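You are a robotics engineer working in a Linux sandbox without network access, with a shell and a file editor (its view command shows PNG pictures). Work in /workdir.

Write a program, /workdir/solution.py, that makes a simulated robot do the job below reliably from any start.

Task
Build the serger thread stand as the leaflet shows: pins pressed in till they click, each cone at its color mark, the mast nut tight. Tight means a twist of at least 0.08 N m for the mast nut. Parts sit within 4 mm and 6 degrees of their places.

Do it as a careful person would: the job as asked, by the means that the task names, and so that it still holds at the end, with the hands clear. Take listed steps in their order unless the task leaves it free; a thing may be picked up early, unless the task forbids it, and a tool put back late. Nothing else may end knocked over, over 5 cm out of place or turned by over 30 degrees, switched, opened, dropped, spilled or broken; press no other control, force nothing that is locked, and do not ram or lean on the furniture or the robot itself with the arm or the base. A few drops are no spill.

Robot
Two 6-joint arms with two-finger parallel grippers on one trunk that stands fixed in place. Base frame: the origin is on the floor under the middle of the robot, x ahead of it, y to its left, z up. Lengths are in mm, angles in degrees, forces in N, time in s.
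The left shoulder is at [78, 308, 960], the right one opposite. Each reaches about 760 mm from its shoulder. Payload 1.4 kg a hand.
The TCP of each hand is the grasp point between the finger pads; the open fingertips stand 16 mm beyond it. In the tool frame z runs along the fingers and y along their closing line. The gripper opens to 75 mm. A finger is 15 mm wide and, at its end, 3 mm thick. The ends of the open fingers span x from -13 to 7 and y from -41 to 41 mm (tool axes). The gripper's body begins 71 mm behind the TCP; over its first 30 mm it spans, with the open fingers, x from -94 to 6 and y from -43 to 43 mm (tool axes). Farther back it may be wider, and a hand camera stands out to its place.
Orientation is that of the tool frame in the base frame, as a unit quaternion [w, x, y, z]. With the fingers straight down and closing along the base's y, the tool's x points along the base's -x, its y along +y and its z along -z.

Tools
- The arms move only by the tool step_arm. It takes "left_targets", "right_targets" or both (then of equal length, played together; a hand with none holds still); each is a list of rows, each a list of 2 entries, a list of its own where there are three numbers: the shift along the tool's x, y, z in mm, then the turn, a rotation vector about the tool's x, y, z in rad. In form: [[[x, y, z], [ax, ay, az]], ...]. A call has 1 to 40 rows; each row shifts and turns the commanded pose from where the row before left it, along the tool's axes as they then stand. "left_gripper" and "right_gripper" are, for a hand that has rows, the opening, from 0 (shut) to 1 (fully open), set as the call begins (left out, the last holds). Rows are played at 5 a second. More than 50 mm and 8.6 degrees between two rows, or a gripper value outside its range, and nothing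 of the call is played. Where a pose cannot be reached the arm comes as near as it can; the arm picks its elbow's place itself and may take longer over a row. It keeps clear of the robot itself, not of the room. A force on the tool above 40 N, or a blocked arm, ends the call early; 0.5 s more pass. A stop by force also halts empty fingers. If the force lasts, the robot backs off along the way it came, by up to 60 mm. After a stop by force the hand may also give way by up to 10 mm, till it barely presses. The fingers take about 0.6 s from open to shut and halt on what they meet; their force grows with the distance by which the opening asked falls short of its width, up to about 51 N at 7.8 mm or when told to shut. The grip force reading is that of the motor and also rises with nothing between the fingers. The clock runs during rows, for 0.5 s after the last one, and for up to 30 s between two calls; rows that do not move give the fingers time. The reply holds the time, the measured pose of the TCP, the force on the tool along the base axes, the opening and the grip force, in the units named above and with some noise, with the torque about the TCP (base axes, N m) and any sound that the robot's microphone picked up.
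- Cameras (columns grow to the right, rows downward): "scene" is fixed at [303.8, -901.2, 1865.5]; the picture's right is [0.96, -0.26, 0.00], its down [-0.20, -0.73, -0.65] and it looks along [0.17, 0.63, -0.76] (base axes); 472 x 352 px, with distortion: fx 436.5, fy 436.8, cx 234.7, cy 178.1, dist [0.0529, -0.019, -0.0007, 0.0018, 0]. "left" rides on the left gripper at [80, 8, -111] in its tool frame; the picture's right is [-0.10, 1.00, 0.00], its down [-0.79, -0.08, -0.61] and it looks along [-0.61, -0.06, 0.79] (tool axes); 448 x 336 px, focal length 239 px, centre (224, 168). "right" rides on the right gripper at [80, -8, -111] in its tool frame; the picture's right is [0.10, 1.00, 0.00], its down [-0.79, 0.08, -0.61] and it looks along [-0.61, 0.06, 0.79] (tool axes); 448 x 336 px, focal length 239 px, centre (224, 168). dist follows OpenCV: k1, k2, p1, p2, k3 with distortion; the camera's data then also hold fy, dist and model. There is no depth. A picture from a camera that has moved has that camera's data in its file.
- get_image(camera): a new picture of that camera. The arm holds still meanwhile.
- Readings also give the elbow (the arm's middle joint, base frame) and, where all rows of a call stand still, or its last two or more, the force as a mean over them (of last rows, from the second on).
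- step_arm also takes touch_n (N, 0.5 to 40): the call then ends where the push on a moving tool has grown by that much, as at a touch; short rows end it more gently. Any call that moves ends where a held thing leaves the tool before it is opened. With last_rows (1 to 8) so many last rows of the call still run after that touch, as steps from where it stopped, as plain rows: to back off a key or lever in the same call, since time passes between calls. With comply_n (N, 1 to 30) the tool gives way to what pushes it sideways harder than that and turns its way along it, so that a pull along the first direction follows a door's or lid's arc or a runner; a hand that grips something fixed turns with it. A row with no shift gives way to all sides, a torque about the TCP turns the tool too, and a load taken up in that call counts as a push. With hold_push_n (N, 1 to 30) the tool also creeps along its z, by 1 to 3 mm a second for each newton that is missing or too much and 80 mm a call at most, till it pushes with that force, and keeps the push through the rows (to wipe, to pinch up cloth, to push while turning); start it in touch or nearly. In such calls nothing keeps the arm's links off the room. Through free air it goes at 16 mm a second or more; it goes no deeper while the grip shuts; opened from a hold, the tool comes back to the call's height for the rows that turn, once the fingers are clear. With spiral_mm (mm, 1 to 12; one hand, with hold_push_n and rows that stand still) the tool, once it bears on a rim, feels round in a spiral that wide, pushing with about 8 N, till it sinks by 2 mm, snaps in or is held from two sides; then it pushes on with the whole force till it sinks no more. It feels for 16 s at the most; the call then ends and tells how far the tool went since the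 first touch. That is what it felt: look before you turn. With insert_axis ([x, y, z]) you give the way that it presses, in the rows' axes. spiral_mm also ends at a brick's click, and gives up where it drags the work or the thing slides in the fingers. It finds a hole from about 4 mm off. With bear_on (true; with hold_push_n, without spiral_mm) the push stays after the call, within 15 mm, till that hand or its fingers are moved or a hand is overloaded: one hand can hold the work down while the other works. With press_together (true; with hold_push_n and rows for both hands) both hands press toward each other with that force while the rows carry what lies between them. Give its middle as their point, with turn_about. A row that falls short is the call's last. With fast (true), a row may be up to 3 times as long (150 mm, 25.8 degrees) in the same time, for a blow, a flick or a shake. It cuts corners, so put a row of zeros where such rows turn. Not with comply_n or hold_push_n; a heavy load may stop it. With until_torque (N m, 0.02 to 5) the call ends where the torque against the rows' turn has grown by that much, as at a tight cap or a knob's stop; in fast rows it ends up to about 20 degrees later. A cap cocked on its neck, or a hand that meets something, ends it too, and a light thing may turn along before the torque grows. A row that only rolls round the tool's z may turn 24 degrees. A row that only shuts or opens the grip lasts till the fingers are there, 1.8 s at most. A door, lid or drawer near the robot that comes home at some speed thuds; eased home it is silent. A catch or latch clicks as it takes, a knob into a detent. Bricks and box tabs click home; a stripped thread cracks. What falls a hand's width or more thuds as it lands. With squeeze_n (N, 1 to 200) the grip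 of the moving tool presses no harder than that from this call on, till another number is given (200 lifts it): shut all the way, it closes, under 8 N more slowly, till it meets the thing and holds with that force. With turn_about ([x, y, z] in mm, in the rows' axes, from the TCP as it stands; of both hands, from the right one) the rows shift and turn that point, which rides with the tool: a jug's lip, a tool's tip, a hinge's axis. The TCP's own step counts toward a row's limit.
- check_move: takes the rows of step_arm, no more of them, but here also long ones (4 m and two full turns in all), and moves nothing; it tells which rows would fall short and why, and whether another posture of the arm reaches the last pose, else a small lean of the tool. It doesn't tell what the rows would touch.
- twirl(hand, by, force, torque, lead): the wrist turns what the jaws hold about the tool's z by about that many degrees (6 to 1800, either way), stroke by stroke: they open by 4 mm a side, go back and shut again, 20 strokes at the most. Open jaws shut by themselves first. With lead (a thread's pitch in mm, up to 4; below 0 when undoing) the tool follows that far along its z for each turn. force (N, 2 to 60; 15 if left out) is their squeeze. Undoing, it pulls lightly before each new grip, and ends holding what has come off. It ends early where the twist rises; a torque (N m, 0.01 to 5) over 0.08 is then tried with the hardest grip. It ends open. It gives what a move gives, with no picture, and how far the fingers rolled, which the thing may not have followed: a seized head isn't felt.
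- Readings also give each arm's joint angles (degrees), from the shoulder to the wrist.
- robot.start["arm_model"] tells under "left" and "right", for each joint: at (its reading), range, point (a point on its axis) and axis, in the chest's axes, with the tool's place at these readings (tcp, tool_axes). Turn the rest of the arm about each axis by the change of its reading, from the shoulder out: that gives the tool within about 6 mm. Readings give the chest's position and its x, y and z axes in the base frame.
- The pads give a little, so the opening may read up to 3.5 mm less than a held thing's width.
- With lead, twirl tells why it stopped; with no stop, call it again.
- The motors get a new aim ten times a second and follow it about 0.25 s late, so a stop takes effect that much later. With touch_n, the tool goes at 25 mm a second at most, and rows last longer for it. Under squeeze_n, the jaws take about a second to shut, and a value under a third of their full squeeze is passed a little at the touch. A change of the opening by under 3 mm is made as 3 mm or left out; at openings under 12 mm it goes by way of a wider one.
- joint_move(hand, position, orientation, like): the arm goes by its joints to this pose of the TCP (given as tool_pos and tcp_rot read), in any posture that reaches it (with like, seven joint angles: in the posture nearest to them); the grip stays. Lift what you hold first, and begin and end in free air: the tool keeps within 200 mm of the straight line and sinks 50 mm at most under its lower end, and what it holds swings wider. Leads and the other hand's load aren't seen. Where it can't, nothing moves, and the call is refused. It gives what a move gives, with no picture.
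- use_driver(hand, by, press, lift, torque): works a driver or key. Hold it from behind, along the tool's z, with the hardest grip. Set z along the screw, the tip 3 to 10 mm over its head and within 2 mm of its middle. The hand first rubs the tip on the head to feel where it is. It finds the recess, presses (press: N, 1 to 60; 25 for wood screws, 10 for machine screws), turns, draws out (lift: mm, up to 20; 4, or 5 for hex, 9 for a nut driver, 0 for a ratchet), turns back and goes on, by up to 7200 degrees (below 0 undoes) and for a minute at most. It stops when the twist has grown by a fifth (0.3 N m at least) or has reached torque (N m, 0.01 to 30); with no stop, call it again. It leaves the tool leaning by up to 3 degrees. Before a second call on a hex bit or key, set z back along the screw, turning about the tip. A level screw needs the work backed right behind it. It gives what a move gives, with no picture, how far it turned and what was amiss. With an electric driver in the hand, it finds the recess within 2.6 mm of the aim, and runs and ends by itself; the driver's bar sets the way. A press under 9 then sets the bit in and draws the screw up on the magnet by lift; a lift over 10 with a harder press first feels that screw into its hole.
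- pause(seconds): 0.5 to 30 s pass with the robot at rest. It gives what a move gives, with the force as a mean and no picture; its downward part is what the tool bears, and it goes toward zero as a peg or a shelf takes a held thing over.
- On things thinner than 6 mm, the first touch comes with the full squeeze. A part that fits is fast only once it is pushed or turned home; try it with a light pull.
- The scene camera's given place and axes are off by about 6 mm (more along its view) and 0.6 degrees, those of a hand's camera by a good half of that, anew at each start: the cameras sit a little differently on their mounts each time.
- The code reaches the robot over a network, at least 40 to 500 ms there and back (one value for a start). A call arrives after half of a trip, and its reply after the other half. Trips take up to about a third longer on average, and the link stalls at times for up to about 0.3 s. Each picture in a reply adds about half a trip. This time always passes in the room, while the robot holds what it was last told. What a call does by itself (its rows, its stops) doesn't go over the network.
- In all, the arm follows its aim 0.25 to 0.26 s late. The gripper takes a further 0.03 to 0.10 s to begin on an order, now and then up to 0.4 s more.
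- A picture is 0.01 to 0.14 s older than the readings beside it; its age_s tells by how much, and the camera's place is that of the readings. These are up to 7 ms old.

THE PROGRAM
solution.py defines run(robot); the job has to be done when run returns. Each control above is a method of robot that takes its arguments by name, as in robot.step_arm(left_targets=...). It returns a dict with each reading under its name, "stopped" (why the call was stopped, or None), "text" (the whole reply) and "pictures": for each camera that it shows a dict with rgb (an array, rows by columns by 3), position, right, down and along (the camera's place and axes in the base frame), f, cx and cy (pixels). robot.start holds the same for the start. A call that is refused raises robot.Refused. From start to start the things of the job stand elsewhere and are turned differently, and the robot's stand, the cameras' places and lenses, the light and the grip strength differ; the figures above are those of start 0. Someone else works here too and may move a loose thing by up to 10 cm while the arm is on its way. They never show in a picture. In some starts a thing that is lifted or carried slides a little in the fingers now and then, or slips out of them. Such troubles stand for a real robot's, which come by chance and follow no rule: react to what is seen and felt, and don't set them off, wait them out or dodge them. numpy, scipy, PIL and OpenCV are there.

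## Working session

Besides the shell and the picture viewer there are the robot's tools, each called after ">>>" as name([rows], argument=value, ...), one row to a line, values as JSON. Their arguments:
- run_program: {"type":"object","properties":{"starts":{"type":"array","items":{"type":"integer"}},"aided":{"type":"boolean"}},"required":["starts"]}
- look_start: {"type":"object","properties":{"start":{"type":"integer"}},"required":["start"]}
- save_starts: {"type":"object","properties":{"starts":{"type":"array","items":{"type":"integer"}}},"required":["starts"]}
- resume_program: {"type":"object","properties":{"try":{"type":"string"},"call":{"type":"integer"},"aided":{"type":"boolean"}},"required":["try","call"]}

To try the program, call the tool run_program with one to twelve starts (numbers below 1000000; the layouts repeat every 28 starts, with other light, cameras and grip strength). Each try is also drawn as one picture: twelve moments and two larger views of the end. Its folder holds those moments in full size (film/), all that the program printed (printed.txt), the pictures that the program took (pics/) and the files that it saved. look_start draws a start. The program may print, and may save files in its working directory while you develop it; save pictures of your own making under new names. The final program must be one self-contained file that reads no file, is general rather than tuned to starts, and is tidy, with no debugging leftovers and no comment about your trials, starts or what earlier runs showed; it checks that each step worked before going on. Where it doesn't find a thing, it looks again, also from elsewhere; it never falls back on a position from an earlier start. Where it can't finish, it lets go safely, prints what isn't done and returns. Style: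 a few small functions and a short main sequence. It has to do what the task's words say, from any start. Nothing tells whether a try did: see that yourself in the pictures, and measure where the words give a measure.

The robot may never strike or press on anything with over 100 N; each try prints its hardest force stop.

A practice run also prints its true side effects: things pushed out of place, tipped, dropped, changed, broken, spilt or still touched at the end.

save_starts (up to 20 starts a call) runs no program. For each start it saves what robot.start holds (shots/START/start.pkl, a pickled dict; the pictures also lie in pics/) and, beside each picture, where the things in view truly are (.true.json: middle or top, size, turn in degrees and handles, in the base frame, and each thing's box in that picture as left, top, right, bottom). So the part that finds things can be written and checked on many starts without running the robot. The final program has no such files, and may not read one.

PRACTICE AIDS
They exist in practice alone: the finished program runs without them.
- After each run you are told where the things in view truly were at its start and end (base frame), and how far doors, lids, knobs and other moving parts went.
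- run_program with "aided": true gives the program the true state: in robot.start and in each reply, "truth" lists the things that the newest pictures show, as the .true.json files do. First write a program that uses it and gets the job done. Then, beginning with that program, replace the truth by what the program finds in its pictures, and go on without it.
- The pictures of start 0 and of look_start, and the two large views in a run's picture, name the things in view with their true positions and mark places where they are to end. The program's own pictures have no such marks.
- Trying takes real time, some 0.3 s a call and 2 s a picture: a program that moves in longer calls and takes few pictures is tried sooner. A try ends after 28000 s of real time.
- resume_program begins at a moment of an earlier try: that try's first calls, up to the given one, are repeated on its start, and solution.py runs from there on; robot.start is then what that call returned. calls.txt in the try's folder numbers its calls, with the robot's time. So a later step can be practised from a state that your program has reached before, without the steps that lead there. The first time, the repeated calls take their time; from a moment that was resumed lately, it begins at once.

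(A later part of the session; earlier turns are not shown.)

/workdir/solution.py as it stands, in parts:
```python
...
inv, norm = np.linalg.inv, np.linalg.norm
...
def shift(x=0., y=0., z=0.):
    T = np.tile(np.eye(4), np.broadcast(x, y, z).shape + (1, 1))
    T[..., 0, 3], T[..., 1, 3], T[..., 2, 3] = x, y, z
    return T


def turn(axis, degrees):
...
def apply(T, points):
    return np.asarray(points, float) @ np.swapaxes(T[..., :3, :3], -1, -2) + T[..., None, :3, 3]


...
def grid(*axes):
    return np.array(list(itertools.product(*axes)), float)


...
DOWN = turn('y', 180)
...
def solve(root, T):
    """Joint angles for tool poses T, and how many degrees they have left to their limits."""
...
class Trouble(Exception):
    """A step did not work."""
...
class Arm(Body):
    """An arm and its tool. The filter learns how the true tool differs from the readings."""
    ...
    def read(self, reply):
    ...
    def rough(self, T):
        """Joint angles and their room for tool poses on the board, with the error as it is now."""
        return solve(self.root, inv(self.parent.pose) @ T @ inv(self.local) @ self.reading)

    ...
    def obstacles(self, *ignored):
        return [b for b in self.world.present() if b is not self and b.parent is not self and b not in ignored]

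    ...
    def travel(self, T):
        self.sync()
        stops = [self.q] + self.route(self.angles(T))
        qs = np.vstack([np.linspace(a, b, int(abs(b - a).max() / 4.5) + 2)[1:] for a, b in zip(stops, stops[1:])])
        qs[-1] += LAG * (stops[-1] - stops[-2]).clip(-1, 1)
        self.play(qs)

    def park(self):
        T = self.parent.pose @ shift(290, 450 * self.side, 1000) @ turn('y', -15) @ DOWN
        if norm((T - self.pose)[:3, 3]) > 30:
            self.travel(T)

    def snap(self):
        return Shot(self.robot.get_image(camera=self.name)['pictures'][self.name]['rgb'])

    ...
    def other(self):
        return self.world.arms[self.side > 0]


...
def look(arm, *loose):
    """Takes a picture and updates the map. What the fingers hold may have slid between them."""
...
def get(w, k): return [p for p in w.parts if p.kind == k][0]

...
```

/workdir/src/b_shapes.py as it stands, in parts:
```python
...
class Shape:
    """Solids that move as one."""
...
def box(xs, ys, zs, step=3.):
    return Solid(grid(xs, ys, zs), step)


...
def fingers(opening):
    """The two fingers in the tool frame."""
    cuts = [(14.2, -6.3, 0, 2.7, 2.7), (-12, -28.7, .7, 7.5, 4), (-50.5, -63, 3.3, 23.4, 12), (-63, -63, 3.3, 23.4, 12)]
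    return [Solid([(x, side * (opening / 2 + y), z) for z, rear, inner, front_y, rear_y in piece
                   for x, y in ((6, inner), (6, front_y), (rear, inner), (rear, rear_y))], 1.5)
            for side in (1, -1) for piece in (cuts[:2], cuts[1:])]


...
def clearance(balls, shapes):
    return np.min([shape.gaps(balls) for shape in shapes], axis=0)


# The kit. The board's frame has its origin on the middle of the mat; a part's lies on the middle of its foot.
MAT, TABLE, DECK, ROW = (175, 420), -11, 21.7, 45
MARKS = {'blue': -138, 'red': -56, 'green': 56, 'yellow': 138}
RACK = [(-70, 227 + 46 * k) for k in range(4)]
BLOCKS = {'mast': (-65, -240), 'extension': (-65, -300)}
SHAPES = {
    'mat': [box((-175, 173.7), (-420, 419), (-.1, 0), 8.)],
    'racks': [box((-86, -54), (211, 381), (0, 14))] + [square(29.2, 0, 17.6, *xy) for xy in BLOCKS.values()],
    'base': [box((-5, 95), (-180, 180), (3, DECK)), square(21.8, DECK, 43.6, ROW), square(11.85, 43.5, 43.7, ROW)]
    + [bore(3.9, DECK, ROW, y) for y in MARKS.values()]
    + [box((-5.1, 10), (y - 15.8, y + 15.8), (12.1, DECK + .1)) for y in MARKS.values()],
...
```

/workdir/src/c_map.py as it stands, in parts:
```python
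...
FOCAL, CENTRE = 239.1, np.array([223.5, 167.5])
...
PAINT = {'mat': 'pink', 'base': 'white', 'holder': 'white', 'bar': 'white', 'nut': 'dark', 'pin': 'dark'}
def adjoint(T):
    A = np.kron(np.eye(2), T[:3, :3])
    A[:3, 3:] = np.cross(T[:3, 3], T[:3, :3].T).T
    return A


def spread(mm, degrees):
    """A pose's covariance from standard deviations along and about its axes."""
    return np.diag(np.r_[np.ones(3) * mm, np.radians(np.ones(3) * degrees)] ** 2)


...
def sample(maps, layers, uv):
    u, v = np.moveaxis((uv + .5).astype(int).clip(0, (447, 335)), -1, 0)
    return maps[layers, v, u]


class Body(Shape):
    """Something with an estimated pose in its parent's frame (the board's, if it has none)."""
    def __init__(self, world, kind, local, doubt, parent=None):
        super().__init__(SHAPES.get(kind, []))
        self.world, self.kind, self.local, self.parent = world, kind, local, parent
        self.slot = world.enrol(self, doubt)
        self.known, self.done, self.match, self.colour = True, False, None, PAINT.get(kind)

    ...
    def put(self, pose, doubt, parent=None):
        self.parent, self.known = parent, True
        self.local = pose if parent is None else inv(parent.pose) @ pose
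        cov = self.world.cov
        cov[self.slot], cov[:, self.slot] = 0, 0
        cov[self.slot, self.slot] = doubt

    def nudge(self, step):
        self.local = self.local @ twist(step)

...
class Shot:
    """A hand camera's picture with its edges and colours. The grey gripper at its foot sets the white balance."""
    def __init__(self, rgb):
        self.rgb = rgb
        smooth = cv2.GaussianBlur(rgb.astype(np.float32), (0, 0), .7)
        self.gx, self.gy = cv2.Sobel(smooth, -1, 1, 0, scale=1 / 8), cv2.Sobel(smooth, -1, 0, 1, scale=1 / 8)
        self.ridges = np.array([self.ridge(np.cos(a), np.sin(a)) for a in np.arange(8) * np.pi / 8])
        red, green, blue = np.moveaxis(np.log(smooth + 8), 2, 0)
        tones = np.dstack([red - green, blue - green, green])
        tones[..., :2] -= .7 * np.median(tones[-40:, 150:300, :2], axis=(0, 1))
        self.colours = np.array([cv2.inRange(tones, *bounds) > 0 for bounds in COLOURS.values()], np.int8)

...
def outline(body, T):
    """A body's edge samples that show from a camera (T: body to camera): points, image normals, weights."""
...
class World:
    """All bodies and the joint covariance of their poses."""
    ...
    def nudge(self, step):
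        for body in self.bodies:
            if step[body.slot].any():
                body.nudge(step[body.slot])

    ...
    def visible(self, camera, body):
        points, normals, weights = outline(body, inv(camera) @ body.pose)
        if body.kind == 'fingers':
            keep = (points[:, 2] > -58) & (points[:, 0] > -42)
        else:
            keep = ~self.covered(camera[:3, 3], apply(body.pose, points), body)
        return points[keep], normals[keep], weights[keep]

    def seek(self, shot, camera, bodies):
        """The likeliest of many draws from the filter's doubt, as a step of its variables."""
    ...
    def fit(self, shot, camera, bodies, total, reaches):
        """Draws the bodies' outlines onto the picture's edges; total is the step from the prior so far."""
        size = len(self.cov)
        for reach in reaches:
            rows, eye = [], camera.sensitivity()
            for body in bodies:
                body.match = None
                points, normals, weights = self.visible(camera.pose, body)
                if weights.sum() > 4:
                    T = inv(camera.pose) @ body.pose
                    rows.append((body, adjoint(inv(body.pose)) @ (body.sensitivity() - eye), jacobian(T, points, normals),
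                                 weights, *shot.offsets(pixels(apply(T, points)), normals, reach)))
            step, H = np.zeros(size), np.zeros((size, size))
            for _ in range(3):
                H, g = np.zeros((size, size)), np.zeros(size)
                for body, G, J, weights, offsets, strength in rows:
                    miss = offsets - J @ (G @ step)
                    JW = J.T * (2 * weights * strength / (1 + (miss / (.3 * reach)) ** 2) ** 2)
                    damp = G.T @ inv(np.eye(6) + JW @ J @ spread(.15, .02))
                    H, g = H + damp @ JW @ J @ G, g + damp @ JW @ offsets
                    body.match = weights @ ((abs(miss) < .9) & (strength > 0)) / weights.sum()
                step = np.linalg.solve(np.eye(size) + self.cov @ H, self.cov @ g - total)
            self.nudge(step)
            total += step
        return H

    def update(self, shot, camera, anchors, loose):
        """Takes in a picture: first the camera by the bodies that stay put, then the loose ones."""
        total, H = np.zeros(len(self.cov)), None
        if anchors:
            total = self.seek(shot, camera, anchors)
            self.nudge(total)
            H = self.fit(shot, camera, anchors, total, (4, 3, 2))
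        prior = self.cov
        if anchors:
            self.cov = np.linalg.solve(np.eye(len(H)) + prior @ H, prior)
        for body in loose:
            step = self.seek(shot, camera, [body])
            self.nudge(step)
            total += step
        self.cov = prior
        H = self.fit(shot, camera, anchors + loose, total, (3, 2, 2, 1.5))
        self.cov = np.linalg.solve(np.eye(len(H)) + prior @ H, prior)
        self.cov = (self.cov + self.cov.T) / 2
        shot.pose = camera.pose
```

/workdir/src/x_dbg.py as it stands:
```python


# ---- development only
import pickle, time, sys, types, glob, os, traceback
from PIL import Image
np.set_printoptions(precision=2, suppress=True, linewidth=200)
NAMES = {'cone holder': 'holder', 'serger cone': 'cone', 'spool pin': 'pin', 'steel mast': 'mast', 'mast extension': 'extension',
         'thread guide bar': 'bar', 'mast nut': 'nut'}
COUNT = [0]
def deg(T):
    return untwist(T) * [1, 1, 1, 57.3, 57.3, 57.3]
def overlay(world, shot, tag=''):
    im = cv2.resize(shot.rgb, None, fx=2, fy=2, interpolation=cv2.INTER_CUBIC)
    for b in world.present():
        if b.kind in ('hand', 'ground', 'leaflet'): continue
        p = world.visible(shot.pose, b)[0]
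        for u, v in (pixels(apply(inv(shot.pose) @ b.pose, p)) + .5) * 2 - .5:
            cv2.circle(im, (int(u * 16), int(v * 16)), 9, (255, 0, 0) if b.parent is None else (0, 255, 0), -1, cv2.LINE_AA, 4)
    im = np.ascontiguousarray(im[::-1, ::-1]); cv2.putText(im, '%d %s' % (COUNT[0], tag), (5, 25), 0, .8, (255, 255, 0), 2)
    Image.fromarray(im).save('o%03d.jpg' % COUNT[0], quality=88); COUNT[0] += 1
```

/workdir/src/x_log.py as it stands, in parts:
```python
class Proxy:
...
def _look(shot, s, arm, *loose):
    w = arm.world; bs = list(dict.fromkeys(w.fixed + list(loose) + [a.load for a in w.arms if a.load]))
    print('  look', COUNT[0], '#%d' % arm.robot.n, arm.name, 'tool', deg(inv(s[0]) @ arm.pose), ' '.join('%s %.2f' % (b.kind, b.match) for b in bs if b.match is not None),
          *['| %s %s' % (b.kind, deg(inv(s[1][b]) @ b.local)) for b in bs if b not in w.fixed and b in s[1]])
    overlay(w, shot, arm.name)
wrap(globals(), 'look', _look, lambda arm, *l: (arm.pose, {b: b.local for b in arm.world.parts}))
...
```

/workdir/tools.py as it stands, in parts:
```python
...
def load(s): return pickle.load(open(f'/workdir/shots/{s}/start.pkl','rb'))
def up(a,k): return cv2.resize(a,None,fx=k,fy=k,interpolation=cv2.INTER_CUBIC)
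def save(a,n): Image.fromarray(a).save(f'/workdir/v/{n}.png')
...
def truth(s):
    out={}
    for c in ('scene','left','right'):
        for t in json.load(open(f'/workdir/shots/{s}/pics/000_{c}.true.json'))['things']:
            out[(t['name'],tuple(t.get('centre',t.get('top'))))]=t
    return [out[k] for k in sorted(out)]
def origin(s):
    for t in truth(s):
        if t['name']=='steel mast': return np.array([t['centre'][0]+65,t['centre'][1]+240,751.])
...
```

```bash
cd /workdir && cat > src/g_find.py <<'E'


# ---------------------------------------------------------------- finding things

def fixture(world, kind, solids, parent=None):
    body = Body(world, kind, shift(), spread(0, 0), parent)
    Shape.__init__(body, solids)
    return body


def mat_pose(arms, shots):
    """The rectangle that covers the most pink and the least wood, in the robot's frame."""
    uv, votes, bins = grid(np.arange(4, 448, 6), np.arange(4, 336, 6)), [], np.arange(-1200, 1201, 10)
    for arm, shot in zip(arms, shots):
        camera = arm.local @ arm.camera.local
        rays = np.c_[(uv - CENTRE) / FOCAL, np.ones(len(uv))] @ camera[:3, :3].T
        pink, wood, _, dark = (sample(shot.colours, layer, uv) for layer in range(4))
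        points = camera[:3, 3] + rays * (HEIGHT - camera[2, 3]) / rays[:, 2:]
        votes.append(np.c_[points, pink - wood - .15][(rays[:, 2] < -.2) & (dark == 0)])
    votes, options = np.vstack(votes), []
    for yaw in range(-30, 31, 3):
        x, y, _ = apply(turn('z', -yaw), votes[:, :3]).T
        cells = np.histogram2d(x, y, (bins, bins), weights=votes[:, 3])[0]
        cover = cv2.GaussianBlur(cv2.boxFilter(cells, -1, (MAT[1] // 5, MAT[0] // 5), normalize=False), (0, 0), 1.5)
        i, j = np.unravel_index(cover.argmax(), cover.shape)
        options.append((cover.max(), turn('z', yaw) @ shift(bins[i], bins[j], HEIGHT)))
    return max(options, key=lambda o: o[0])[1]


def find_board(world, shots):
    """Finds the mat with the base and the racks on it, from higher up if need be."""
    for attempt in range(6):
        board = mat_pose(world.arms, shots)
        world.trunk.put(inv(board), adjoint(board) @ spread((20, 20, 3), (.3, .3, 3)) @ adjoint(board).T)
        for body in world.fixed:
            body.known = True
        if all(world.update(shot, arm.camera, world.fixed, []) for arm, shot in zip(world.arms, shots)):
            return
        for body in world.fixed:
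            body.known = False
        for arm in world.arms:
            arm.travel(world.trunk.pose @ shift(280, arm.side * (180 + 40 * attempt), 1070) @ turn('y', -4 * attempt) @ DOWN)
        shots = [arm.snap() for arm in world.arms]
    raise Trouble('cannot find the base')


def map_world(robot):
    """Sets up the map: the arms, their cameras by the fingers in view, the board and what has to be kept clear of."""
    world = World()
    world.trunk = Body(world, 'trunk', shift(), spread(0, 0))
    world.arms = [Arm(world, robot, world.trunk, name) for name in ('left', 'right')]
    world.fixed, world.parts = [fixture(world, kind, SHAPES[kind]) for kind in ('mat', 'racks', 'base')], []
    shots = [Shot(robot.start['pictures'][arm.name]['rgb']) for arm in world.arms]
    for arm, shot in zip(world.arms, shots):
        tips = fixture(world, 'fingers', fingers(arm.opening), arm)
        for _ in range(2):
            world.update(shot, arm.camera, [tips], [])
        tips.known = False
    find_board(world, shots)
    fixture(world, 'ground', [box((-205, 600), (-700, 700), (-60, TABLE), 500), box((-175, 175), (-420, 420), (-60, -.2), 500)])
    fixture(world, 'ground', [box((-100, 165), (-460, 460), (500, 861), 500)], world.trunk)
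    fixture(world, 'leaflet', [box((230, 600), (-400, 220), (TABLE, 300), 500)])
    return world, shots


def view(arm, target, swing=0, distance=330, floor=150):
    """Takes the hand camera to a steep view of the target, swung round it by about so many degrees."""
    turns, tilts, far = arm.world.random.uniform((-70, -15, .7), (70, 55, 1.4), (1500, 3)).T
    x, y, _ = target - (arm.parent.pose @ arm.root)[:3, 3]
    cameras = turn('z', np.degrees(np.arctan2(y, x)) + turns) @ turn('y', -tilts) @ DOWN @ arm.camera.local
    cameras[:, :3, 3] = target - distance * far[:, None] * (cameras[:, :3, :3] @ (0, -.3, .95))
    tools = cameras @ inv(arm.camera.local)
    q, room = arm.rough(tools)
    costs = abs(turns - swing) / 50 + tilts / 50 + 3 * abs(far - 1) + (10 - room).clip(0) / 5
    for k in np.argsort(np.where((room > 4) & (tools[:, 2, 3] > floor), costs, np.inf))[:60]:
        if room[k] > 4 and clearance(arm.outline(q[k], arm.opening)[0], arm.obstacles()) > 19:
            arm.travel(tools[k])
            return look(arm)
E
sed -i 's/^MAT, TABLE, DECK, ROW = (175, 420), -11, 21.7, 45/HEIGHT, MAT, TABLE, DECK, ROW = 751, (175, 420), -11, 21.7, 45/' src/b_shapes.py
python - <<'E'
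p='/workdir/src/c_map.py'; s=open(p).read()
old=s[s.index("    def update(self"):]
new='''    def update(self, shot, camera, anchors, loose):
        """Takes in a picture: first the camera by the bodies that stay put, then the loose ones.
        Returns whether it fits them; if not, nothing changes."""
        saved, prior = [dict(vars(b)) for b in self.bodies], self.cov
        total = self.seek(shot, camera, anchors)
        self.nudge(total)
        H = self.fit(shot, camera, anchors, total, (4, 3, 2))
        self.cov = np.linalg.solve(np.eye(len(H)) + prior @ H, prior)
        for body in loose:
            step = self.seek(shot, camera, [body])
            self.nudge(step)
            total += step
        self.cov = prior
        H = self.fit(shot, camera, anchors + loose, total, (3, 2, 2, 1.5))
        if sum(b.seen * (b.match - .45) for b in anchors) < -10:
            for body, state in zip(self.bodies, saved):
                vars(body).update(state)
            return False
        self.cov = np.linalg.solve(np.eye(len(H)) + prior @ H, prior)
        self.cov = (self.cov + self.cov.T) / 2
        shot.pose = camera.pose
        return True
'''
s=s.replace(old,new)
s=s.replace("self.known, self.done, self.match, self.colour = True, False, None, PAINT.get(kind)","self.known, self.done, self.seen, self.match, self.colour = True, False, 0, 0, PAINT.get(kind)")
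s=s.replace('''                body.match = None
                points, normals, weights = self.visible(camera.pose, body)
                if weights.sum() > 4:
''','''                points, normals, weights = self.visible(camera.pose, body)
                body.seen, body.match = weights.sum(), 0
                if body.seen > 4:
''')
s=s.replace("        self.rgb = rgb\n","        self.rgb, self.pose = rgb, None\n")
open(p,'w').write(s)
p='/workdir/src/x_log.py'; s=open(p).read()
s=s.replace("if b.match is not None)","if b.seen > 4)")
s=s.replace("    overlay(w, shot, arm.name)","    if shot.pose is None: print('  NO FIT'); shot.pose = arm.camera.pose; overlay(w, shot, arm.name); shot.pose = None\n    else: overlay(w, shot, arm.name)")
open(p,'w').write(s)
E
cat > build.sh <<'E'
#!/bin/bash
cd /workdir; cat src/[a-h]_*.py "$@" > solution.py; python -m py_compile solution.py
E
cat > src/x_survey.py <<'E'

def run(robot):
    robot = Proxy(robot); tr = robot.start['truth']
    w, shots = map_world(robot)
    rec = [dict(rgb=s.rgb, pose=s.pose, hands=[(a.pose, a.opening) for a in w.arms], tag='start') for s in shots]
    for xy in RACK: w.parts.append(Body(w, 'pin', shift(*xy, 2), spread(.5, .5)))
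    for k, xy in BLOCKS.items(): w.parts.append(Body(w, k, shift(*xy), spread(.5, .5)))
    m = [t for t in tr if t['name'] == 'steel mast'][0]['centre']; o = np.array([m[0] + 65, m[1] + 240, 751.])
    def keep(s, tag):
        if s is None: print('no view', tag)
        else: rec.append(dict(rgb=s.rgb, pose=s.pose, hands=[(a.pose, a.opening) for a in w.arms], tag=tag))
    for arm, spots in zip(w.arms, ([(-70, 170, 0), (20, 310, -40), (220, 300, -10), (80, 330, 35)], [(-70, -150, 0), (20, -300, 40), (130, -330, 0), (-60, -380, -30)])):
        arm.other.park()
        for x, y, swing in spots: keep(view(arm, np.array([x, y, 0.]), swing), 'survey')
    nuts = [t for t in tr if t['name'] == 'mast nut']
    if nuts:
        for swing in (-30, 30): keep(view(arm, nuts[0]['centre'] - o, swing, 170, 70), 'nut')
    pickle.dump(rec, open('rec.pkl', 'wb'))
    for _ in range(2500): print(end=' ')
E
./build.sh src/x_dbg.py src/x_log.py src/x_survey.py
```

```text
(no output)
```

>>> run_program(starts=[0,2,5,6,8,9,12,15,16,18,22,24], aided=true)

```text
start 0: the program ran to its end; ended at 43 s after 24 calls; force stops 0; side effects: none; picture: runs/022_start0/film.png
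truly, at the start (base frame, mm): cone holder middle [580.0, -275.0, 768.0], turned -90.0 degrees; serger cone middle [688.0, 341.0, 803.0], turned -170.0 degrees; cone holder middle [406.0, -315.0, 768.0], turned -63.0 degrees; serger cone middle [575.0, 325.0, 803.0], turned -90.0 degrees; cone holder middle [670.0, -275.0, 768.0], turned -90.0 degrees; serger cone middle [665.0, 233.0, 803.0], turned -90.0 degrees; cone holder middle [671.0, -379.0, 768.0], turned -176.0 degrees; serger cone middle [575.0, 233.0, 803.0], turned -90.0 degrees; steel mast middle [500.0, -260.0, 806.0], turned -90.0 degrees; mast extension middle [500.0, -320.0, 807.0], turned -90.0 degrees; thread guide bar middle [447.0, -44.0, 757.0], turned 79.0 degrees; spool pin middle [495.0, 345.0, 799.0], turned -90.0 degrees; spool pin middle [495.0, 299.0, 799.0], turned -90.0 degrees; spool pin middle [495.0, 253.0, 799.0], turned -90.0 degrees; spool pin middle [495.0, 207.0, 799.0], turned -90.0 degrees; mast nut middle [520.0, -449.0, 754.0], turned 36.0 degrees
truly, at the end (base frame, mm): cone holder middle [580.0, -275.0, 768.0], turned -90.0 degrees; serger cone middle [688.0, 341.0, 803.0], turned -170.0 degrees; cone holder middle [406.0, -315.0, 768.0], turned -63.0 degrees; serger cone middle [575.0, 325.0, 803.0], turned -90.0 degrees; cone holder middle [670.0, -275.0, 768.0], turned -90.0 degrees; serger cone middle [665.0, 233.0, 803.0], turned -90.0 degrees; cone holder middle [671.0, -379.0, 768.0], turned -176.0 degrees; serger cone middle [575.0, 233.0, 803.0], turned -90.0 degrees; mast extension middle [500.0, -320.0, 807.0], turned -90.0 degrees; thread guide bar middle [447.0, -44.0, 757.0], turned 79.0 degrees; spool pin middle [495.0, 345.0, 799.0], turned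 -90.0 degrees; spool pin middle [495.0, 299.0, 799.0], turned -90.0 degrees; spool pin middle [495.0, 253.0, 799.0], turned -90.0 degrees; spool pin middle [495.0, 207.0, 799.0], turned -90.0 degrees; mast nut middle [520.0, -449.0, 754.0], turned 36.0 degrees; thread stand base middle [610.0, -20.0, 773.0], turned -90.0 degrees

start 2: the program ran to its end; ended at 42 s after 24 calls; force stops 0; side effects: none; picture: runs/022_start2/film.png
truly, at the start (base frame, mm): cone holder middle [480.0, -175.0, 768.0], turned -90.0 degrees; serger cone middle [544.0, 440.0, 803.0], turned 87.0 degrees; cone holder middle [416.0, -339.0, 768.0], turned -154.0 degrees; serger cone middle [475.0, 425.0, 803.0], turned -90.0 degrees; cone holder middle [562.0, -154.0, 768.0], turned -82.0 degrees; serger cone middle [740.0, 326.0, 763.0], turned 83.0 degrees; cone holder middle [663.0, -268.0, 763.0], turned -150.0 degrees; serger cone middle [501.0, 353.0, 803.0], turned -169.0 degrees; steel mast middle [400.0, -160.0, 806.0], turned -90.0 degrees; mast extension middle [400.0, -220.0, 807.0], turned -90.0 degrees; thread guide bar middle [395.0, 80.0, 757.0], turned -89.0 degrees; spool pin middle [395.0, 445.0, 799.0], turned -90.0 degrees; spool pin middle [395.0, 399.0, 799.0], turned -90.0 degrees; spool pin middle [395.0, 353.0, 799.0], turned -90.0 degrees; spool pin middle [395.0, 307.0, 799.0], turned -90.0 degrees; mast nut middle [314.0, -266.0, 759.0], turned 25.0 degrees
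truly, at the end (base frame, mm): cone holder middle [480.0, -175.0, 768.0], turned -90.0 degrees; serger cone middle [544.0, 440.0, 803.0], turned 87.0 degrees; cone holder middle [416.0, -339.0, 768.0], turned -154.0 degrees; serger cone middle [475.0, 425.0, 803.0], turned -90.0 degrees; cone holder middle [562.0, -154.0, 768.0], turned -82.0 degrees; serger cone middle [740.0, 326.0, 763.0], turned 83.0 degrees; cone holder middle [663.0, -268.0, 763.0], turned -150.0 degrees; serger cone middle [501.0, 353.0, 803.0], turned -169.0 degrees; steel mast middle [400.0, -160.0, 806.0], turned -90.0 degrees; mast extension middle [400.0, -220.0, 807.0], turned -90.0 degrees; thread guide bar middle [395.0, 80.0, 757.0], turned -89.0 degrees; spool pin middle [395.0, 445.0, 799.0], turned -90.0 degrees; spool pin middle [395.0, 399.0, 799.0], turned -90.0 degrees; spool pin middle [395.0, 353.0, 799.0], turned -90.0 degrees; spool pin middle [395.0, 307.0, 799.0], turned -90.0 degrees; mast nut middle [314.0, -266.0, 759.0], turned 25.0 degrees

start 5: the program ran to its end; ended at 44 s after 24 calls; force stops 0; side effects: none; picture: runs/022_start5/film.png
truly, at the start (base frame, mm): cone holder middle [502.0, -249.0, 768.0], turned -176.0 degrees; serger cone middle [735.0, 322.0, 763.0], turned 79.0 degrees; cone holder middle [336.0, -300.0, 768.0], turned 143.0 degrees; serger cone middle [453.0, 330.0, 803.0], turned 93.0 degrees; cone holder middle [589.0, -259.0, 768.0], turned 29.0 degrees; serger cone middle [553.0, 231.0, 803.0], turned -102.0 degrees; cone holder middle [542.0, -357.0, 768.0], turned 94.0 degrees; serger cone middle [467.0, 253.0, 803.0], turned 17.0 degrees; steel mast middle [400.0, -260.0, 806.0], turned -90.0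 degrees; mast extension middle [400.0, -320.0, 807.0], turned -90.0 degrees; thread guide bar middle [395.0, -20.0, 757.0], turned -89.0 degrees; spool pin middle [395.0, 345.0, 799.0], turned -90.0 degrees; spool pin middle [395.0, 299.0, 799.0], turned -90.0 degrees; spool pin middle [395.0, 253.0, 799.0], turned -90.0 degrees; spool pin middle [395.0, 207.0, 799.0], turned -90.0 degrees; mast nut middle [445.0, -457.0, 753.0], turned 6.0 degrees
truly, at the end (base frame, mm): cone holder middle [502.0, -249.0, 768.0], turned -176.0 degrees; serger cone middle [735.0, 322.0, 763.0], turned 79.0 degrees; cone holder middle [336.0, -300.0, 768.0], turned 143.0 degrees; serger cone middle [453.0, 330.0, 803.0], turned 93.0 degrees; cone holder middle [589.0, -259.0, 768.0], turned 29.0 degrees; serger cone middle [553.0, 231.0, 803.0], turned -102.0 degrees; cone holder middle [542.0, -357.0, 768.0], turned 94.0 degrees; serger cone middle [467.0, 253.0, 803.0], turned 17.0 degrees; steel mast middle [400.0, -260.0, 806.0], turned -90.0 degrees; mast extension middle [400.0, -320.0, 807.0], turned -90.0 degrees; thread guide bar middle [395.0, -20.0, 757.0], turned -89.0 degrees; spool pin middle [395.0, 345.0, 799.0], turned -90.0 degrees; spool pin middle [395.0, 299.0, 799.0], turned -90.0 degrees; spool pin middle [395.0, 253.0, 799.0], turned -90.0 degrees; spool pin middle [395.0, 207.0, 799.0], turned -90.0 degrees; mast nut middle [445.0, -457.0, 753.0], turned 6.0 degrees

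start 6: the program ran to its end; ended at 41 s after 24 calls; force stops 0; side effects: none; picture: runs/022_start6/film.png
truly, at the start (base frame, mm): cone holder middle [532.0, -153.0, 768.0], turned 175.0 degrees; serger cone middle [793.0, 357.0, 763.0], turned -106.0 degrees; cone holder middle [470.0, -298.0, 768.0], turned 121.0 degrees; serger cone middle [547.0, 441.0, 803.0], turned -127.0 degrees; cone holder middle [642.0, -162.0, 768.0], turned -58.0 degrees; serger cone middle [605.0, 311.0, 803.0], turned 120.0 degrees; cone holder middle [651.0, -257.0, 768.0], turned 12.0 degrees; serger cone middle [506.0, 337.0, 803.0], turned 127.0 degrees; steel mast middle [450.0, -160.0, 806.0], turned -90.0 degrees; mast extension middle [450.0, -220.0, 807.0], turned -90.0 degrees; thread guide bar middle [461.0, 60.0, 757.0], turned 91.0 degrees; spool pin middle [445.0, 445.0, 799.0], turned -90.0 degrees; spool pin middle [445.0, 399.0, 799.0], turned -90.0 degrees; spool pin middle [445.0, 353.0, 799.0], turned -90.0 degrees; spool pin middle [445.0, 307.0, 799.0], turned -90.0 degrees; mast nut middle [374.0, -249.0, 759.0], turned -99.0 degrees
truly, at the end (base frame, mm): cone holder middle [532.0, -153.0, 768.0], turned 175.0 degrees; serger cone middle [793.0, 357.0, 763.0], turned -106.0 degrees; cone holder middle [470.0, -298.0, 768.0], turned 121.0 degrees; serger cone middle [547.0, 441.0, 803.0], turned -127.0 degrees; cone holder middle [642.0, -162.0, 768.0], turned -58.0 degrees; serger cone middle [605.0, 311.0, 803.0], turned 120.0 degrees; cone holder middle [651.0, -257.0, 768.0], turned 12.0 degrees; serger cone middle [506.0, 337.0, 803.0], turned 127.0 degrees; steel mast middle [450.0, -160.0, 806.0], turned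 -90.0 degrees; mast extension middle [450.0, -220.0, 807.0], turned -90.0 degrees; thread guide bar middle [461.0, 60.0, 757.0], turned 91.0 degrees; spool pin middle [445.0, 445.0, 799.0], turned -90.0 degrees; spool pin middle [445.0, 399.0, 799.0], turned -90.0 degrees; spool pin middle [445.0, 353.0, 799.0], turned -90.0 degrees; spool pin middle [445.0, 307.0, 799.0], turned -90.0 degrees; mast nut middle [374.0, -249.0, 759.0], turned -99.0 degrees

start 8: the program ran to its end; ended at 38 s after 24 calls; force stops 0; side effects: none; picture: runs/022_start8/film.png
truly, at the start (base frame, mm): cone holder middle [418.0, -251.0, 768.0], turned 9.0 degrees; serger cone middle [680.0, 285.0, 763.0], turned 103.0 degrees; cone holder middle [247.0, -176.0, 768.0], turned 134.0 degrees; serger cone middle [435.0, 340.0, 803.0], turned -124.0 degrees; cone holder middle [520.0, -275.0, 768.0], turned -90.0 degrees; serger cone middle [501.0, 245.0, 803.0], turned -3.0 degrees; cone holder middle [613.0, -316.0, 763.0], turned 2.0 degrees; serger cone middle [425.0, 233.0, 803.0], turned -90.0 degrees; steel mast middle [350.0, -260.0, 806.0], turned -90.0 degrees; mast extension middle [350.0, -320.0, 807.0], turned -90.0 degrees; thread guide bar middle [339.0, -74.0, 757.0], turned -82.0 degrees; spool pin middle [345.0, 345.0, 799.0], turned -90.0 degrees; spool pin middle [345.0, 299.0, 799.0], turned -90.0 degrees; spool pin middle [345.0, 253.0, 799.0], turned -90.0 degrees; spool pin middle [345.0, 207.0, 799.0], turned -90.0 degrees; mast nut middle [356.0, -449.0, 754.0], turned 46.0 degrees
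truly, at the end (base frame, mm): cone holder middle [418.0, -251.0, 768.0], turned 9.0 degrees; serger cone middle [680.0, 285.0, 763.0], turned 103.0 degrees; serger cone middle [435.0, 340.0, 803.0], turned -124.0 degrees; serger cone middle [501.0, 245.0, 803.0], turned -3.0 degrees; cone holder middle [613.0, -316.0, 763.0], turned 2.0 degrees; serger cone middle [425.0, 233.0, 803.0], turned -90.0 degrees; steel mast middle [350.0, -260.0, 806.0], turned -90.0 degrees; mast extension middle [350.0, -320.0, 807.0], turned -90.0 degrees; thread guide bar middle [339.0, -74.0, 757.0], turned -82.0 degrees; spool pin middle [345.0, 345.0, 799.0], turned -90.0 degrees; spool pin middle [345.0, 299.0, 799.0], turned -90.0 degrees; spool pin middle [345.0, 253.0, 799.0], turned -90.0 degrees; spool pin middle [345.0, 207.0, 799.0], turned -90.0 degrees; mast nut middle [356.0, -449.0, 754.0], turned 46.0 degrees; thread stand base middle [460.0, -20.0, 773.0], turned -90.0 degrees; thread stand project board middle [415.0, -20.0, 754.0], turned -90.0 degrees

start 9: the program ran to its end; ended at 41 s after 24 calls; force stops 0; side effects: none; picture: runs/022_start9/film.png
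truly, at the start (base frame, mm): cone holder middle [430.0, -225.0, 768.0], turned -90.0 degrees; serger cone middle [571.0, 379.0, 803.0], turned 109.0 degrees; cone holder middle [408.0, -383.0, 768.0], turned -177.0 degrees; serger cone middle [425.0, 375.0, 803.0], turned -90.0 degrees; cone holder middle [520.0, -225.0, 768.0], turned -90.0 degrees; serger cone middle [551.0, 295.0, 803.0], turned -171.0 degrees; cone holder middle [619.0, -343.0, 757.0], turned 61.0 degrees; serger cone middle [425.0, 283.0, 803.0], turned -90.0 degrees; steel mast middle [350.0, -210.0, 806.0], turned -90.0 degrees; mast extension middle [350.0, -270.0, 807.0], turned -90.0 degrees; thread guide bar middle [309.0, 42.0, 757.0], turned 113.0 degrees; spool pin middle [345.0, 395.0, 799.0], turned -90.0 degrees; spool pin middle [345.0, 349.0, 799.0], turned -90.0 degrees; spool pin middle [345.0, 303.0, 799.0], turned -90.0 degrees; spool pin middle [345.0, 257.0, 799.0], turned -90.0 degrees; mast nut middle [281.0, -327.0, 759.0], turned 161.0 degrees
truly, at the end (base frame, mm): cone holder middle [430.0, -225.0, 768.0], turned -90.0 degrees; serger cone middle [571.0, 379.0, 803.0], turned 109.0 degrees; cone holder middle [408.0, -383.0, 768.0], turned -177.0 degrees; serger cone middle [425.0, 375.0, 803.0], turned -90.0 degrees; cone holder middle [520.0, -225.0, 768.0], turned -90.0 degrees; serger cone middle [551.0, 295.0, 803.0], turned -171.0 degrees; cone holder middle [619.0, -343.0, 757.0], turned 61.0 degrees; serger cone middle [425.0, 283.0, 803.0], turned -90.0 degrees; steel mast middle [350.0, -210.0, 806.0], turned -90.0 degrees; mast extension middle [350.0, -270.0, 807.0], turned -90.0 degrees; thread guide bar middle [309.0, 42.0, 757.0], turned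 113.0 degrees; spool pin middle [345.0, 395.0, 799.0], turned -90.0 degrees; spool pin middle [345.0, 349.0, 799.0], turned -90.0 degrees; spool pin middle [345.0, 303.0, 799.0], turned -90.0 degrees; spool pin middle [345.0, 257.0, 799.0], turned -90.0 degrees; mast nut middle [281.0, -327.0, 759.0], turned 161.0 degrees

start 12: the program ran to its end; ended at 41 s after 24 calls; force stops 0; side effects: none; picture: runs/022_start12/film.png
truly, at the start (base frame, mm): cone holder middle [530.0, -175.0, 768.0], turned -90.0 degrees; serger cone middle [689.0, 429.0, 803.0], turned 93.0 degrees; cone holder middle [511.0, -324.0, 768.0], turned -171.0 degrees; serger cone middle [496.0, 442.0, 803.0], turned 174.0 degrees; cone holder middle [460.0, -79.0, 768.0], turned 103.0 degrees; serger cone middle [640.0, 347.0, 803.0], turned 160.0 degrees; cone holder middle [600.0, -288.0, 768.0], turned -74.0 degrees; serger cone middle [508.0, 348.0, 803.0], turned 57.0 degrees; steel mast middle [450.0, -160.0, 806.0], turned -90.0 degrees; mast extension middle [450.0, -220.0, 807.0], turned -90.0 degrees; thread guide bar middle [371.0, 263.0, 757.0], turned 100.0 degrees; spool pin middle [445.0, 445.0, 799.0], turned -90.0 degrees; spool pin middle [445.0, 399.0, 799.0], turned -90.0 degrees; spool pin middle [445.0, 353.0, 799.0], turned -90.0 degrees; spool pin middle [445.0, 307.0, 799.0], turned -90.0 degrees; mast nut middle [411.0, -301.0, 759.0], turned -176.0 degrees
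truly, at the end (base frame, mm): cone holder middle [530.0, -175.0, 768.0], turned -90.0 degrees; serger cone middle [689.0, 429.0, 803.0], turned 93.0 degrees; cone holder middle [511.0, -324.0, 768.0], turned -171.0 degrees; serger cone middle [496.0, 442.0, 803.0], turned 174.0 degrees; cone holder middle [460.0, -79.0, 768.0], turned 103.0 degrees; serger cone middle [640.0, 347.0, 803.0], turned 160.0 degrees; cone holder middle [600.0, -288.0, 768.0], turned -74.0 degrees; serger cone middle [508.0, 348.0, 803.0], turned 57.0 degrees; mast extension middle [450.0, -220.0, 807.0], turned -90.0 degrees; thread guide bar middle [371.0, 263.0, 757.0], turned 100.0 degrees; spool pin middle [445.0, 445.0, 799.0], turned -90.0 degrees; spool pin middle [445.0, 399.0, 799.0], turned -90.0 degrees; spool pin middle [445.0, 353.0, 799.0], turned -90.0 degrees; spool pin middle [445.0, 307.0, 799.0], turned -90.0 degrees; mast nut middle [411.0, -301.0, 759.0], turned -176.0 degrees; thread stand project board middle [515.0, 80.0, 754.0], turned -90.0 degrees

start 15: the program ran to its end; ended at 40 s after 24 calls; force stops 0; side effects: none; picture: runs/022_start15/film.png
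truly, at the start (base frame, mm): cone holder middle [530.0, -175.0, 768.0], turned -90.0 degrees; serger cone middle [787.0, 413.0, 763.0], turned 78.0 degrees; cone holder middle [523.0, -299.0, 768.0], turned -86.0 degrees; serger cone middle [501.0, 426.0, 803.0], turned -73.0 degrees; cone holder middle [604.0, -166.0, 768.0], turned 90.0 degrees; serger cone middle [615.0, 333.0, 803.0], turned -90.0 degrees; cone holder middle [681.0, -262.0, 768.0], turned 128.0 degrees; serger cone middle [525.0, 333.0, 803.0], turned -90.0 degrees; steel mast middle [450.0, -160.0, 806.0], turned -90.0 degrees; mast extension middle [450.0, -220.0, 807.0], turned -90.0 degrees; thread guide bar middle [413.0, 126.0, 757.0], turned -62.0 degrees; spool pin middle [445.0, 445.0, 799.0], turned -90.0 degrees; spool pin middle [445.0, 399.0, 799.0], turned -90.0 degrees; spool pin middle [445.0, 353.0, 799.0], turned -90.0 degrees; spool pin middle [445.0, 307.0, 799.0], turned -90.0 degrees; mast nut middle [386.0, -308.0, 759.0], turned 5.0 degrees
truly, at the end (base frame, mm): cone holder middle [530.0, -175.0, 768.0], turned -90.0 degrees; serger cone middle [787.0, 413.0, 763.0], turned 78.0 degrees; cone holder middle [523.0, -299.0, 768.0], turned -86.0 degrees; serger cone middle [501.0, 426.0, 803.0], turned -73.0 degrees; cone holder middle [604.0, -166.0, 768.0], turned 90.0 degrees; serger cone middle [615.0, 333.0, 803.0], turned -90.0 degrees; cone holder middle [681.0, -262.0, 768.0], turned 128.0 degrees; serger cone middle [525.0, 333.0, 803.0], turned -90.0 degrees; steel mast middle [450.0, -160.0, 806.0], turned -90.0 degrees; mast extension middle [450.0, -220.0, 807.0], turned -90.0 degrees; thread guide bar middle [413.0, 126.0, 757.0], turned -62.0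 degrees; spool pin middle [445.0, 445.0, 799.0], turned -90.0 degrees; spool pin middle [445.0, 399.0, 799.0], turned -90.0 degrees; spool pin middle [445.0, 353.0, 799.0], turned -90.0 degrees; spool pin middle [445.0, 307.0, 799.0], turned -90.0 degrees; mast nut middle [386.0, -308.0, 759.0], turned 5.0 degrees

start 16: the program ran to its end; ended at 39 s after 24 calls; force stops 0; side effects: none; picture: runs/022_start16/film.png
truly, at the start (base frame, mm): cone holder middle [580.0, -325.0, 768.0], turned -90.0 degrees; serger cone middle [739.0, 256.0, 803.0], turned 104.0 degrees; cone holder middle [404.0, -403.0, 768.0], turned 35.0 degrees; serger cone middle [575.0, 275.0, 803.0], turned -90.0 degrees; cone holder middle [670.0, -325.0, 768.0], turned -90.0 degrees; serger cone middle [656.0, 221.0, 803.0], turned 95.0 degrees; cone holder middle [710.0, -413.0, 768.0], turned 98.0 degrees; serger cone middle [575.0, 183.0, 803.0], turned -90.0 degrees; steel mast middle [500.0, -310.0, 806.0], turned -90.0 degrees; mast extension middle [500.0, -370.0, 807.0], turned -90.0 degrees; thread guide bar middle [495.0, -70.0, 757.0], turned -89.0 degrees; spool pin middle [495.0, 295.0, 799.0], turned -90.0 degrees; spool pin middle [495.0, 203.0, 799.0], turned -90.0 degrees; spool pin middle [495.0, 157.0, 799.0], turned -90.0 degrees; mast nut middle [452.0, -503.0, 753.0], turned -4.0 degrees
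truly, at the end (base frame, mm): serger cone middle [739.0, 256.0, 803.0], turned 104.0 degrees; cone holder middle [404.0, -403.0, 768.0], turned 35.0 degrees; serger cone middle [575.0, 275.0, 803.0], turned -90.0 degrees; cone holder middle [670.0, -325.0, 768.0], turned -90.0 degrees; serger cone middle [656.0, 221.0, 803.0], turned 95.0 degrees; cone holder middle [710.0, -413.0, 768.0], turned 98.0 degrees; serger cone middle [575.0, 183.0, 803.0], turned -90.0 degrees; steel mast middle [500.0, -310.0, 806.0], turned -90.0 degrees; mast extension middle [500.0, -370.0, 807.0], turned -90.0 degrees; thread guide bar middle [495.0, -70.0, 757.0], turned -89.0 degrees; spool pin middle [495.0, 295.0, 799.0], turned -90.0 degrees; spool pin middle [495.0, 249.0, 799.0], turned -90.0 degrees; spool pin middle [495.0, 203.0, 799.0], turned -90.0 degrees; spool pin middle [495.0, 157.0, 799.0], turned -90.0 degrees; mast nut middle [452.0, -503.0, 753.0], turned -4.0 degrees

start 18: the program ran to its end; ended at 44 s after 24 calls; force stops 0; side effects: none; picture: runs/022_start18/film.png
truly, at the start (base frame, mm): cone holder middle [534.0, -248.0, 768.0], turned 170.0 degrees; serger cone middle [670.0, 273.0, 792.0], turned -92.0 degrees; cone holder middle [488.0, -354.0, 768.0], turned 12.0 degrees; serger cone middle [475.0, 325.0, 803.0], turned -90.0 degrees; cone holder middle [382.0, -119.0, 768.0], turned -87.0 degrees; serger cone middle [552.0, 249.0, 803.0], turned -133.0 degrees; cone holder middle [658.0, -315.0, 764.0], turned -34.0 degrees; serger cone middle [475.0, 233.0, 803.0], turned -90.0 degrees; steel mast middle [400.0, -260.0, 806.0], turned -90.0 degrees; mast extension middle [400.0, -320.0, 807.0], turned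 -90.0 degrees; thread guide bar middle [304.0, -141.0, 757.0], turned 91.0 degrees; spool pin middle [395.0, 345.0, 799.0], turned -90.0 degrees; spool pin middle [395.0, 299.0, 799.0], turned -90.0 degrees; spool pin middle [395.0, 253.0, 799.0], turned -90.0 degrees; spool pin middle [395.0, 207.0, 799.0], turned -90.0 degrees; mast nut middle [350.0, -387.0, 759.0], turned -105.0 degrees
truly, at the end (base frame, mm): cone holder middle [534.0, -248.0, 768.0], turned 170.0 degrees; serger cone middle [670.0, 273.0, 792.0], turned -92.0 degrees; cone holder middle [488.0, -354.0, 768.0], turned 12.0 degrees; serger cone middle [475.0, 325.0, 803.0], turned -90.0 degrees; cone holder middle [382.0, -119.0, 768.0], turned -87.0 degrees; serger cone middle [552.0, 249.0, 803.0], turned -133.0 degrees; cone holder middle [658.0, -315.0, 764.0], turned -34.0 degrees; serger cone middle [475.0, 233.0, 803.0], turned -90.0 degrees; steel mast middle [400.0, -260.0, 806.0], turned -90.0 degrees; mast extension middle [400.0, -320.0, 807.0], turned -90.0 degrees; thread guide bar middle [304.0, -141.0, 757.0], turned 91.0 degrees; spool pin middle [395.0, 345.0, 799.0], turned -90.0 degrees; spool pin middle [395.0, 299.0, 799.0], turned -90.0 degrees; spool pin middle [395.0, 253.0, 799.0], turned -90.0 degrees; spool pin middle [395.0, 207.0, 799.0], turned -90.0 degrees; mast nut middle [350.0, -387.0, 759.0], turned -105.0 degrees

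start 22: the program ran to its end; ended at 44 s after 24 calls; force stops 0; side effects: none; picture: runs/022_start22/film.png
truly, at the start (base frame, mm): cone holder middle [396.0, -131.0, 768.0], turned 1.0 degrees; serger cone middle [549.0, 356.0, 803.0], turned 11.0 degrees; cone holder middle [486.0, -284.0, 768.0], turned 67.0 degrees; serger cone middle [475.0, 375.0, 803.0], turned -90.0 degrees; cone holder middle [583.0, -223.0, 768.0], turned 176.0 degrees; serger cone middle [721.0, 262.0, 763.0], turned 96.0 degrees; cone holder middle [596.0, -336.0, 768.0], turned 139.0 degrees; serger cone middle [475.0, 283.0, 803.0], turned -90.0 degrees; steel mast middle [400.0, -210.0, 806.0], turned -90.0 degrees; mast extension middle [400.0, -270.0, 807.0], turned -90.0 degrees; thread guide bar middle [312.0, -16.0, 757.0], turned 80.0 degrees; spool pin middle [395.0, 395.0, 799.0], turned -90.0 degrees; spool pin middle [395.0, 349.0, 799.0], turned -90.0 degrees; spool pin middle [395.0, 303.0, 799.0], turned -90.0 degrees; spool pin middle [395.0, 257.0, 799.0], turned -90.0 degrees; mast nut middle [390.0, -408.0, 753.0], turned -2.0 degrees
truly, at the end (base frame, mm): cone holder middle [396.0, -131.0, 768.0], turned 1.0 degrees; serger cone middle [549.0, 356.0, 803.0], turned 11.0 degrees; cone holder middle [486.0, -284.0, 768.0], turned 67.0 degrees; serger cone middle [475.0, 375.0, 803.0], turned -90.0 degrees; serger cone middle [721.0, 262.0, 763.0], turned 96.0 degrees; cone holder middle [596.0, -336.0, 768.0], turned 139.0 degrees; serger cone middle [475.0, 283.0, 803.0], turned -90.0 degrees; steel mast middle [400.0, -210.0, 806.0], turned -90.0 degrees; mast extension middle [400.0, -270.0, 807.0], turned -90.0 degrees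; thread guide bar middle [312.0, -16.0, 757.0], turned 80.0 degrees; spool pin middle [395.0, 395.0, 799.0], turned -90.0 degrees; spool pin middle [395.0, 349.0, 799.0], turned -90.0 degrees; spool pin middle [395.0, 303.0, 799.0], turned -90.0 degrees; spool pin middle [395.0, 257.0, 799.0], turned -90.0 degrees; mast nut middle [390.0, -408.0, 753.0], turned -2.0 degrees; thread stand project board middle [465.0, 30.0, 754.0], turned -90.0 degrees

start 24: the program ran to its end; ended at 37 s after 24 calls; force stops 0; side effects: none; picture: runs/022_start24/film.png
truly, at the start (base frame, mm): cone holder middle [530.0, -225.0, 768.0], turned -90.0 degrees; serger cone middle [718.0, 368.0, 792.0], turned 63.0 degrees; cone holder middle [489.0, -330.0, 768.0], turned 16.0 degrees; serger cone middle [525.0, 375.0, 803.0], turned -90.0 degrees; cone holder middle [618.0, -198.0, 768.0], turned -78.0 degrees; serger cone middle [596.0, 283.0, 803.0], turned -89.0 degrees; cone holder middle [676.0, -307.0, 768.0], turned 45.0 degrees; serger cone middle [525.0, 283.0, 803.0], turned -90.0 degrees; steel mast middle [450.0, -210.0, 806.0], turned -90.0 degrees; mast extension middle [450.0, -270.0, 807.0], turned -90.0 degrees; thread guide bar middle [407.0, -30.0, 757.0], turned -64.0 degrees; spool pin middle [445.0, 395.0, 799.0], turned -90.0 degrees; spool pin middle [445.0, 349.0, 799.0], turned -90.0 degrees; spool pin middle [445.0, 303.0, 799.0], turned -90.0 degrees; spool pin middle [445.0, 257.0, 799.0], turned -90.0 degrees; mast nut middle [422.0, -427.0, 748.0], turned 74.0 degrees
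truly, at the end (base frame, mm): cone holder middle [530.0, -225.0, 768.0], turned -90.0 degrees; serger cone middle [718.0, 368.0, 792.0], turned 63.0 degrees; cone holder middle [489.0, -330.0, 768.0], turned 16.0 degrees; serger cone middle [525.0, 375.0, 803.0], turned -90.0 degrees; cone holder middle [618.0, -198.0, 768.0], turned -78.0 degrees; serger cone middle [596.0, 283.0, 803.0], turned -89.0 degrees; serger cone middle [525.0, 283.0, 803.0], turned -90.0 degrees; steel mast middle [450.0, -210.0, 806.0], turned -90.0 degrees; mast extension middle [450.0, -270.0, 807.0], turned -90.0 degrees; thread guide bar middle [407.0, -30.0, 757.0], turned -64.0 degrees; spool pin middle [445.0, 395.0, 799.0], turned -90.0 degrees; spool pin middle [445.0, 349.0, 799.0], turned -90.0 degrees; spool pin middle [445.0, 303.0, 799.0], turned -90.0 degrees; spool pin middle [445.0, 257.0, 799.0], turned -90.0 degrees; mast nut middle [422.0, -427.0, 748.0], turned 74.0 degrees
```

```bash
cd /workdir && cat runs/022_start6/printed.txt | cut -c1-200 | head -14; grep -l "NO FIT\|no view" runs/022*/printed.txt; python - <<'E'
from tools import *
ims=[]
for s in (6,15):
    rec=pickle.load(open(f'runs/022_start{s}/rec.pkl','rb'))
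    ims+=[r['rgb'][::-1,::-1] for r in rec if r['tag']=='survey']
save(grid(ims,4),'a')
ims=[]
for s in (0,2,5,6,8,9,12,15,16,18,22,24):
    rec=pickle.load(open(f'runs/022_start{s}/rec.pkl','rb'))
    n=[t for t in truth(s) if t['name']=='mast nut'][0]; p=np.r_[n['centre']-origin(s),1]
    for r in rec:
        if r['tag']=='nut':
            c=np.linalg.inv(r['pose'])@p; u,v=(c[:2]/c[2]*239.1+(223.5,167.5)).astype(int)
            ims.append(up(np.ascontiguousarray(r['rgb'][max(v-36,0):v+36,max(u-36,0):u+36][::-1,::-1]),3))
save(grid(ims,8),'b')
E
```

```text
  look 0 #5 left tool [ 2.45 -1.75 -0.09  0.87  0.08  0.04] mat 0.81 racks 0.72 base 0.94
  look 1 #7 left tool [-1.06  0.02  1.23 -0.05 -0.32  0.15] mat 0.79 racks 0.59 base 0.82
  look 2 #9 left tool [ 2.    0.1  -0.33  0.04  0.2  -0.05] mat 0.84 base 0.92
  look 3 #11 left tool [-0.36 -0.31  0.32  0.21  0.31 -0.16] mat 0.82 racks 0.93 base 0.83
  look 4 #14 right tool [ 1.71 12.86 -2.03 -0.33  0.42  0.02] mat 0.94 racks 0.67 base 0.88
  look 5 #16 right tool [ 0.32  0.16 -1.83  0.38  0.56 -0.26] mat 0.96 racks 0.83 base 0.98
  look 6 #18 right tool [ 0.74 -0.82 -0.05  0.04  0.04  0.11] mat 0.91 base 0.95
  look 7 #20 right tool [ 1.14 -0.38  0.09 -0.11  0.06 -0.22] mat 0.97 racks 0.75 base 0.93
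  look 8 #22 right tool [ 1.56 -2.12 -1.51  0.12  0.03  0.14] mat 0.89 racks 0.78 base 0.92
  look 9 #24 right tool [-0.08 -0.49 -0.16  0.08 -0.02  0.12] mat 0.77 racks 0.66
                                                                                                                                                                                                        
```

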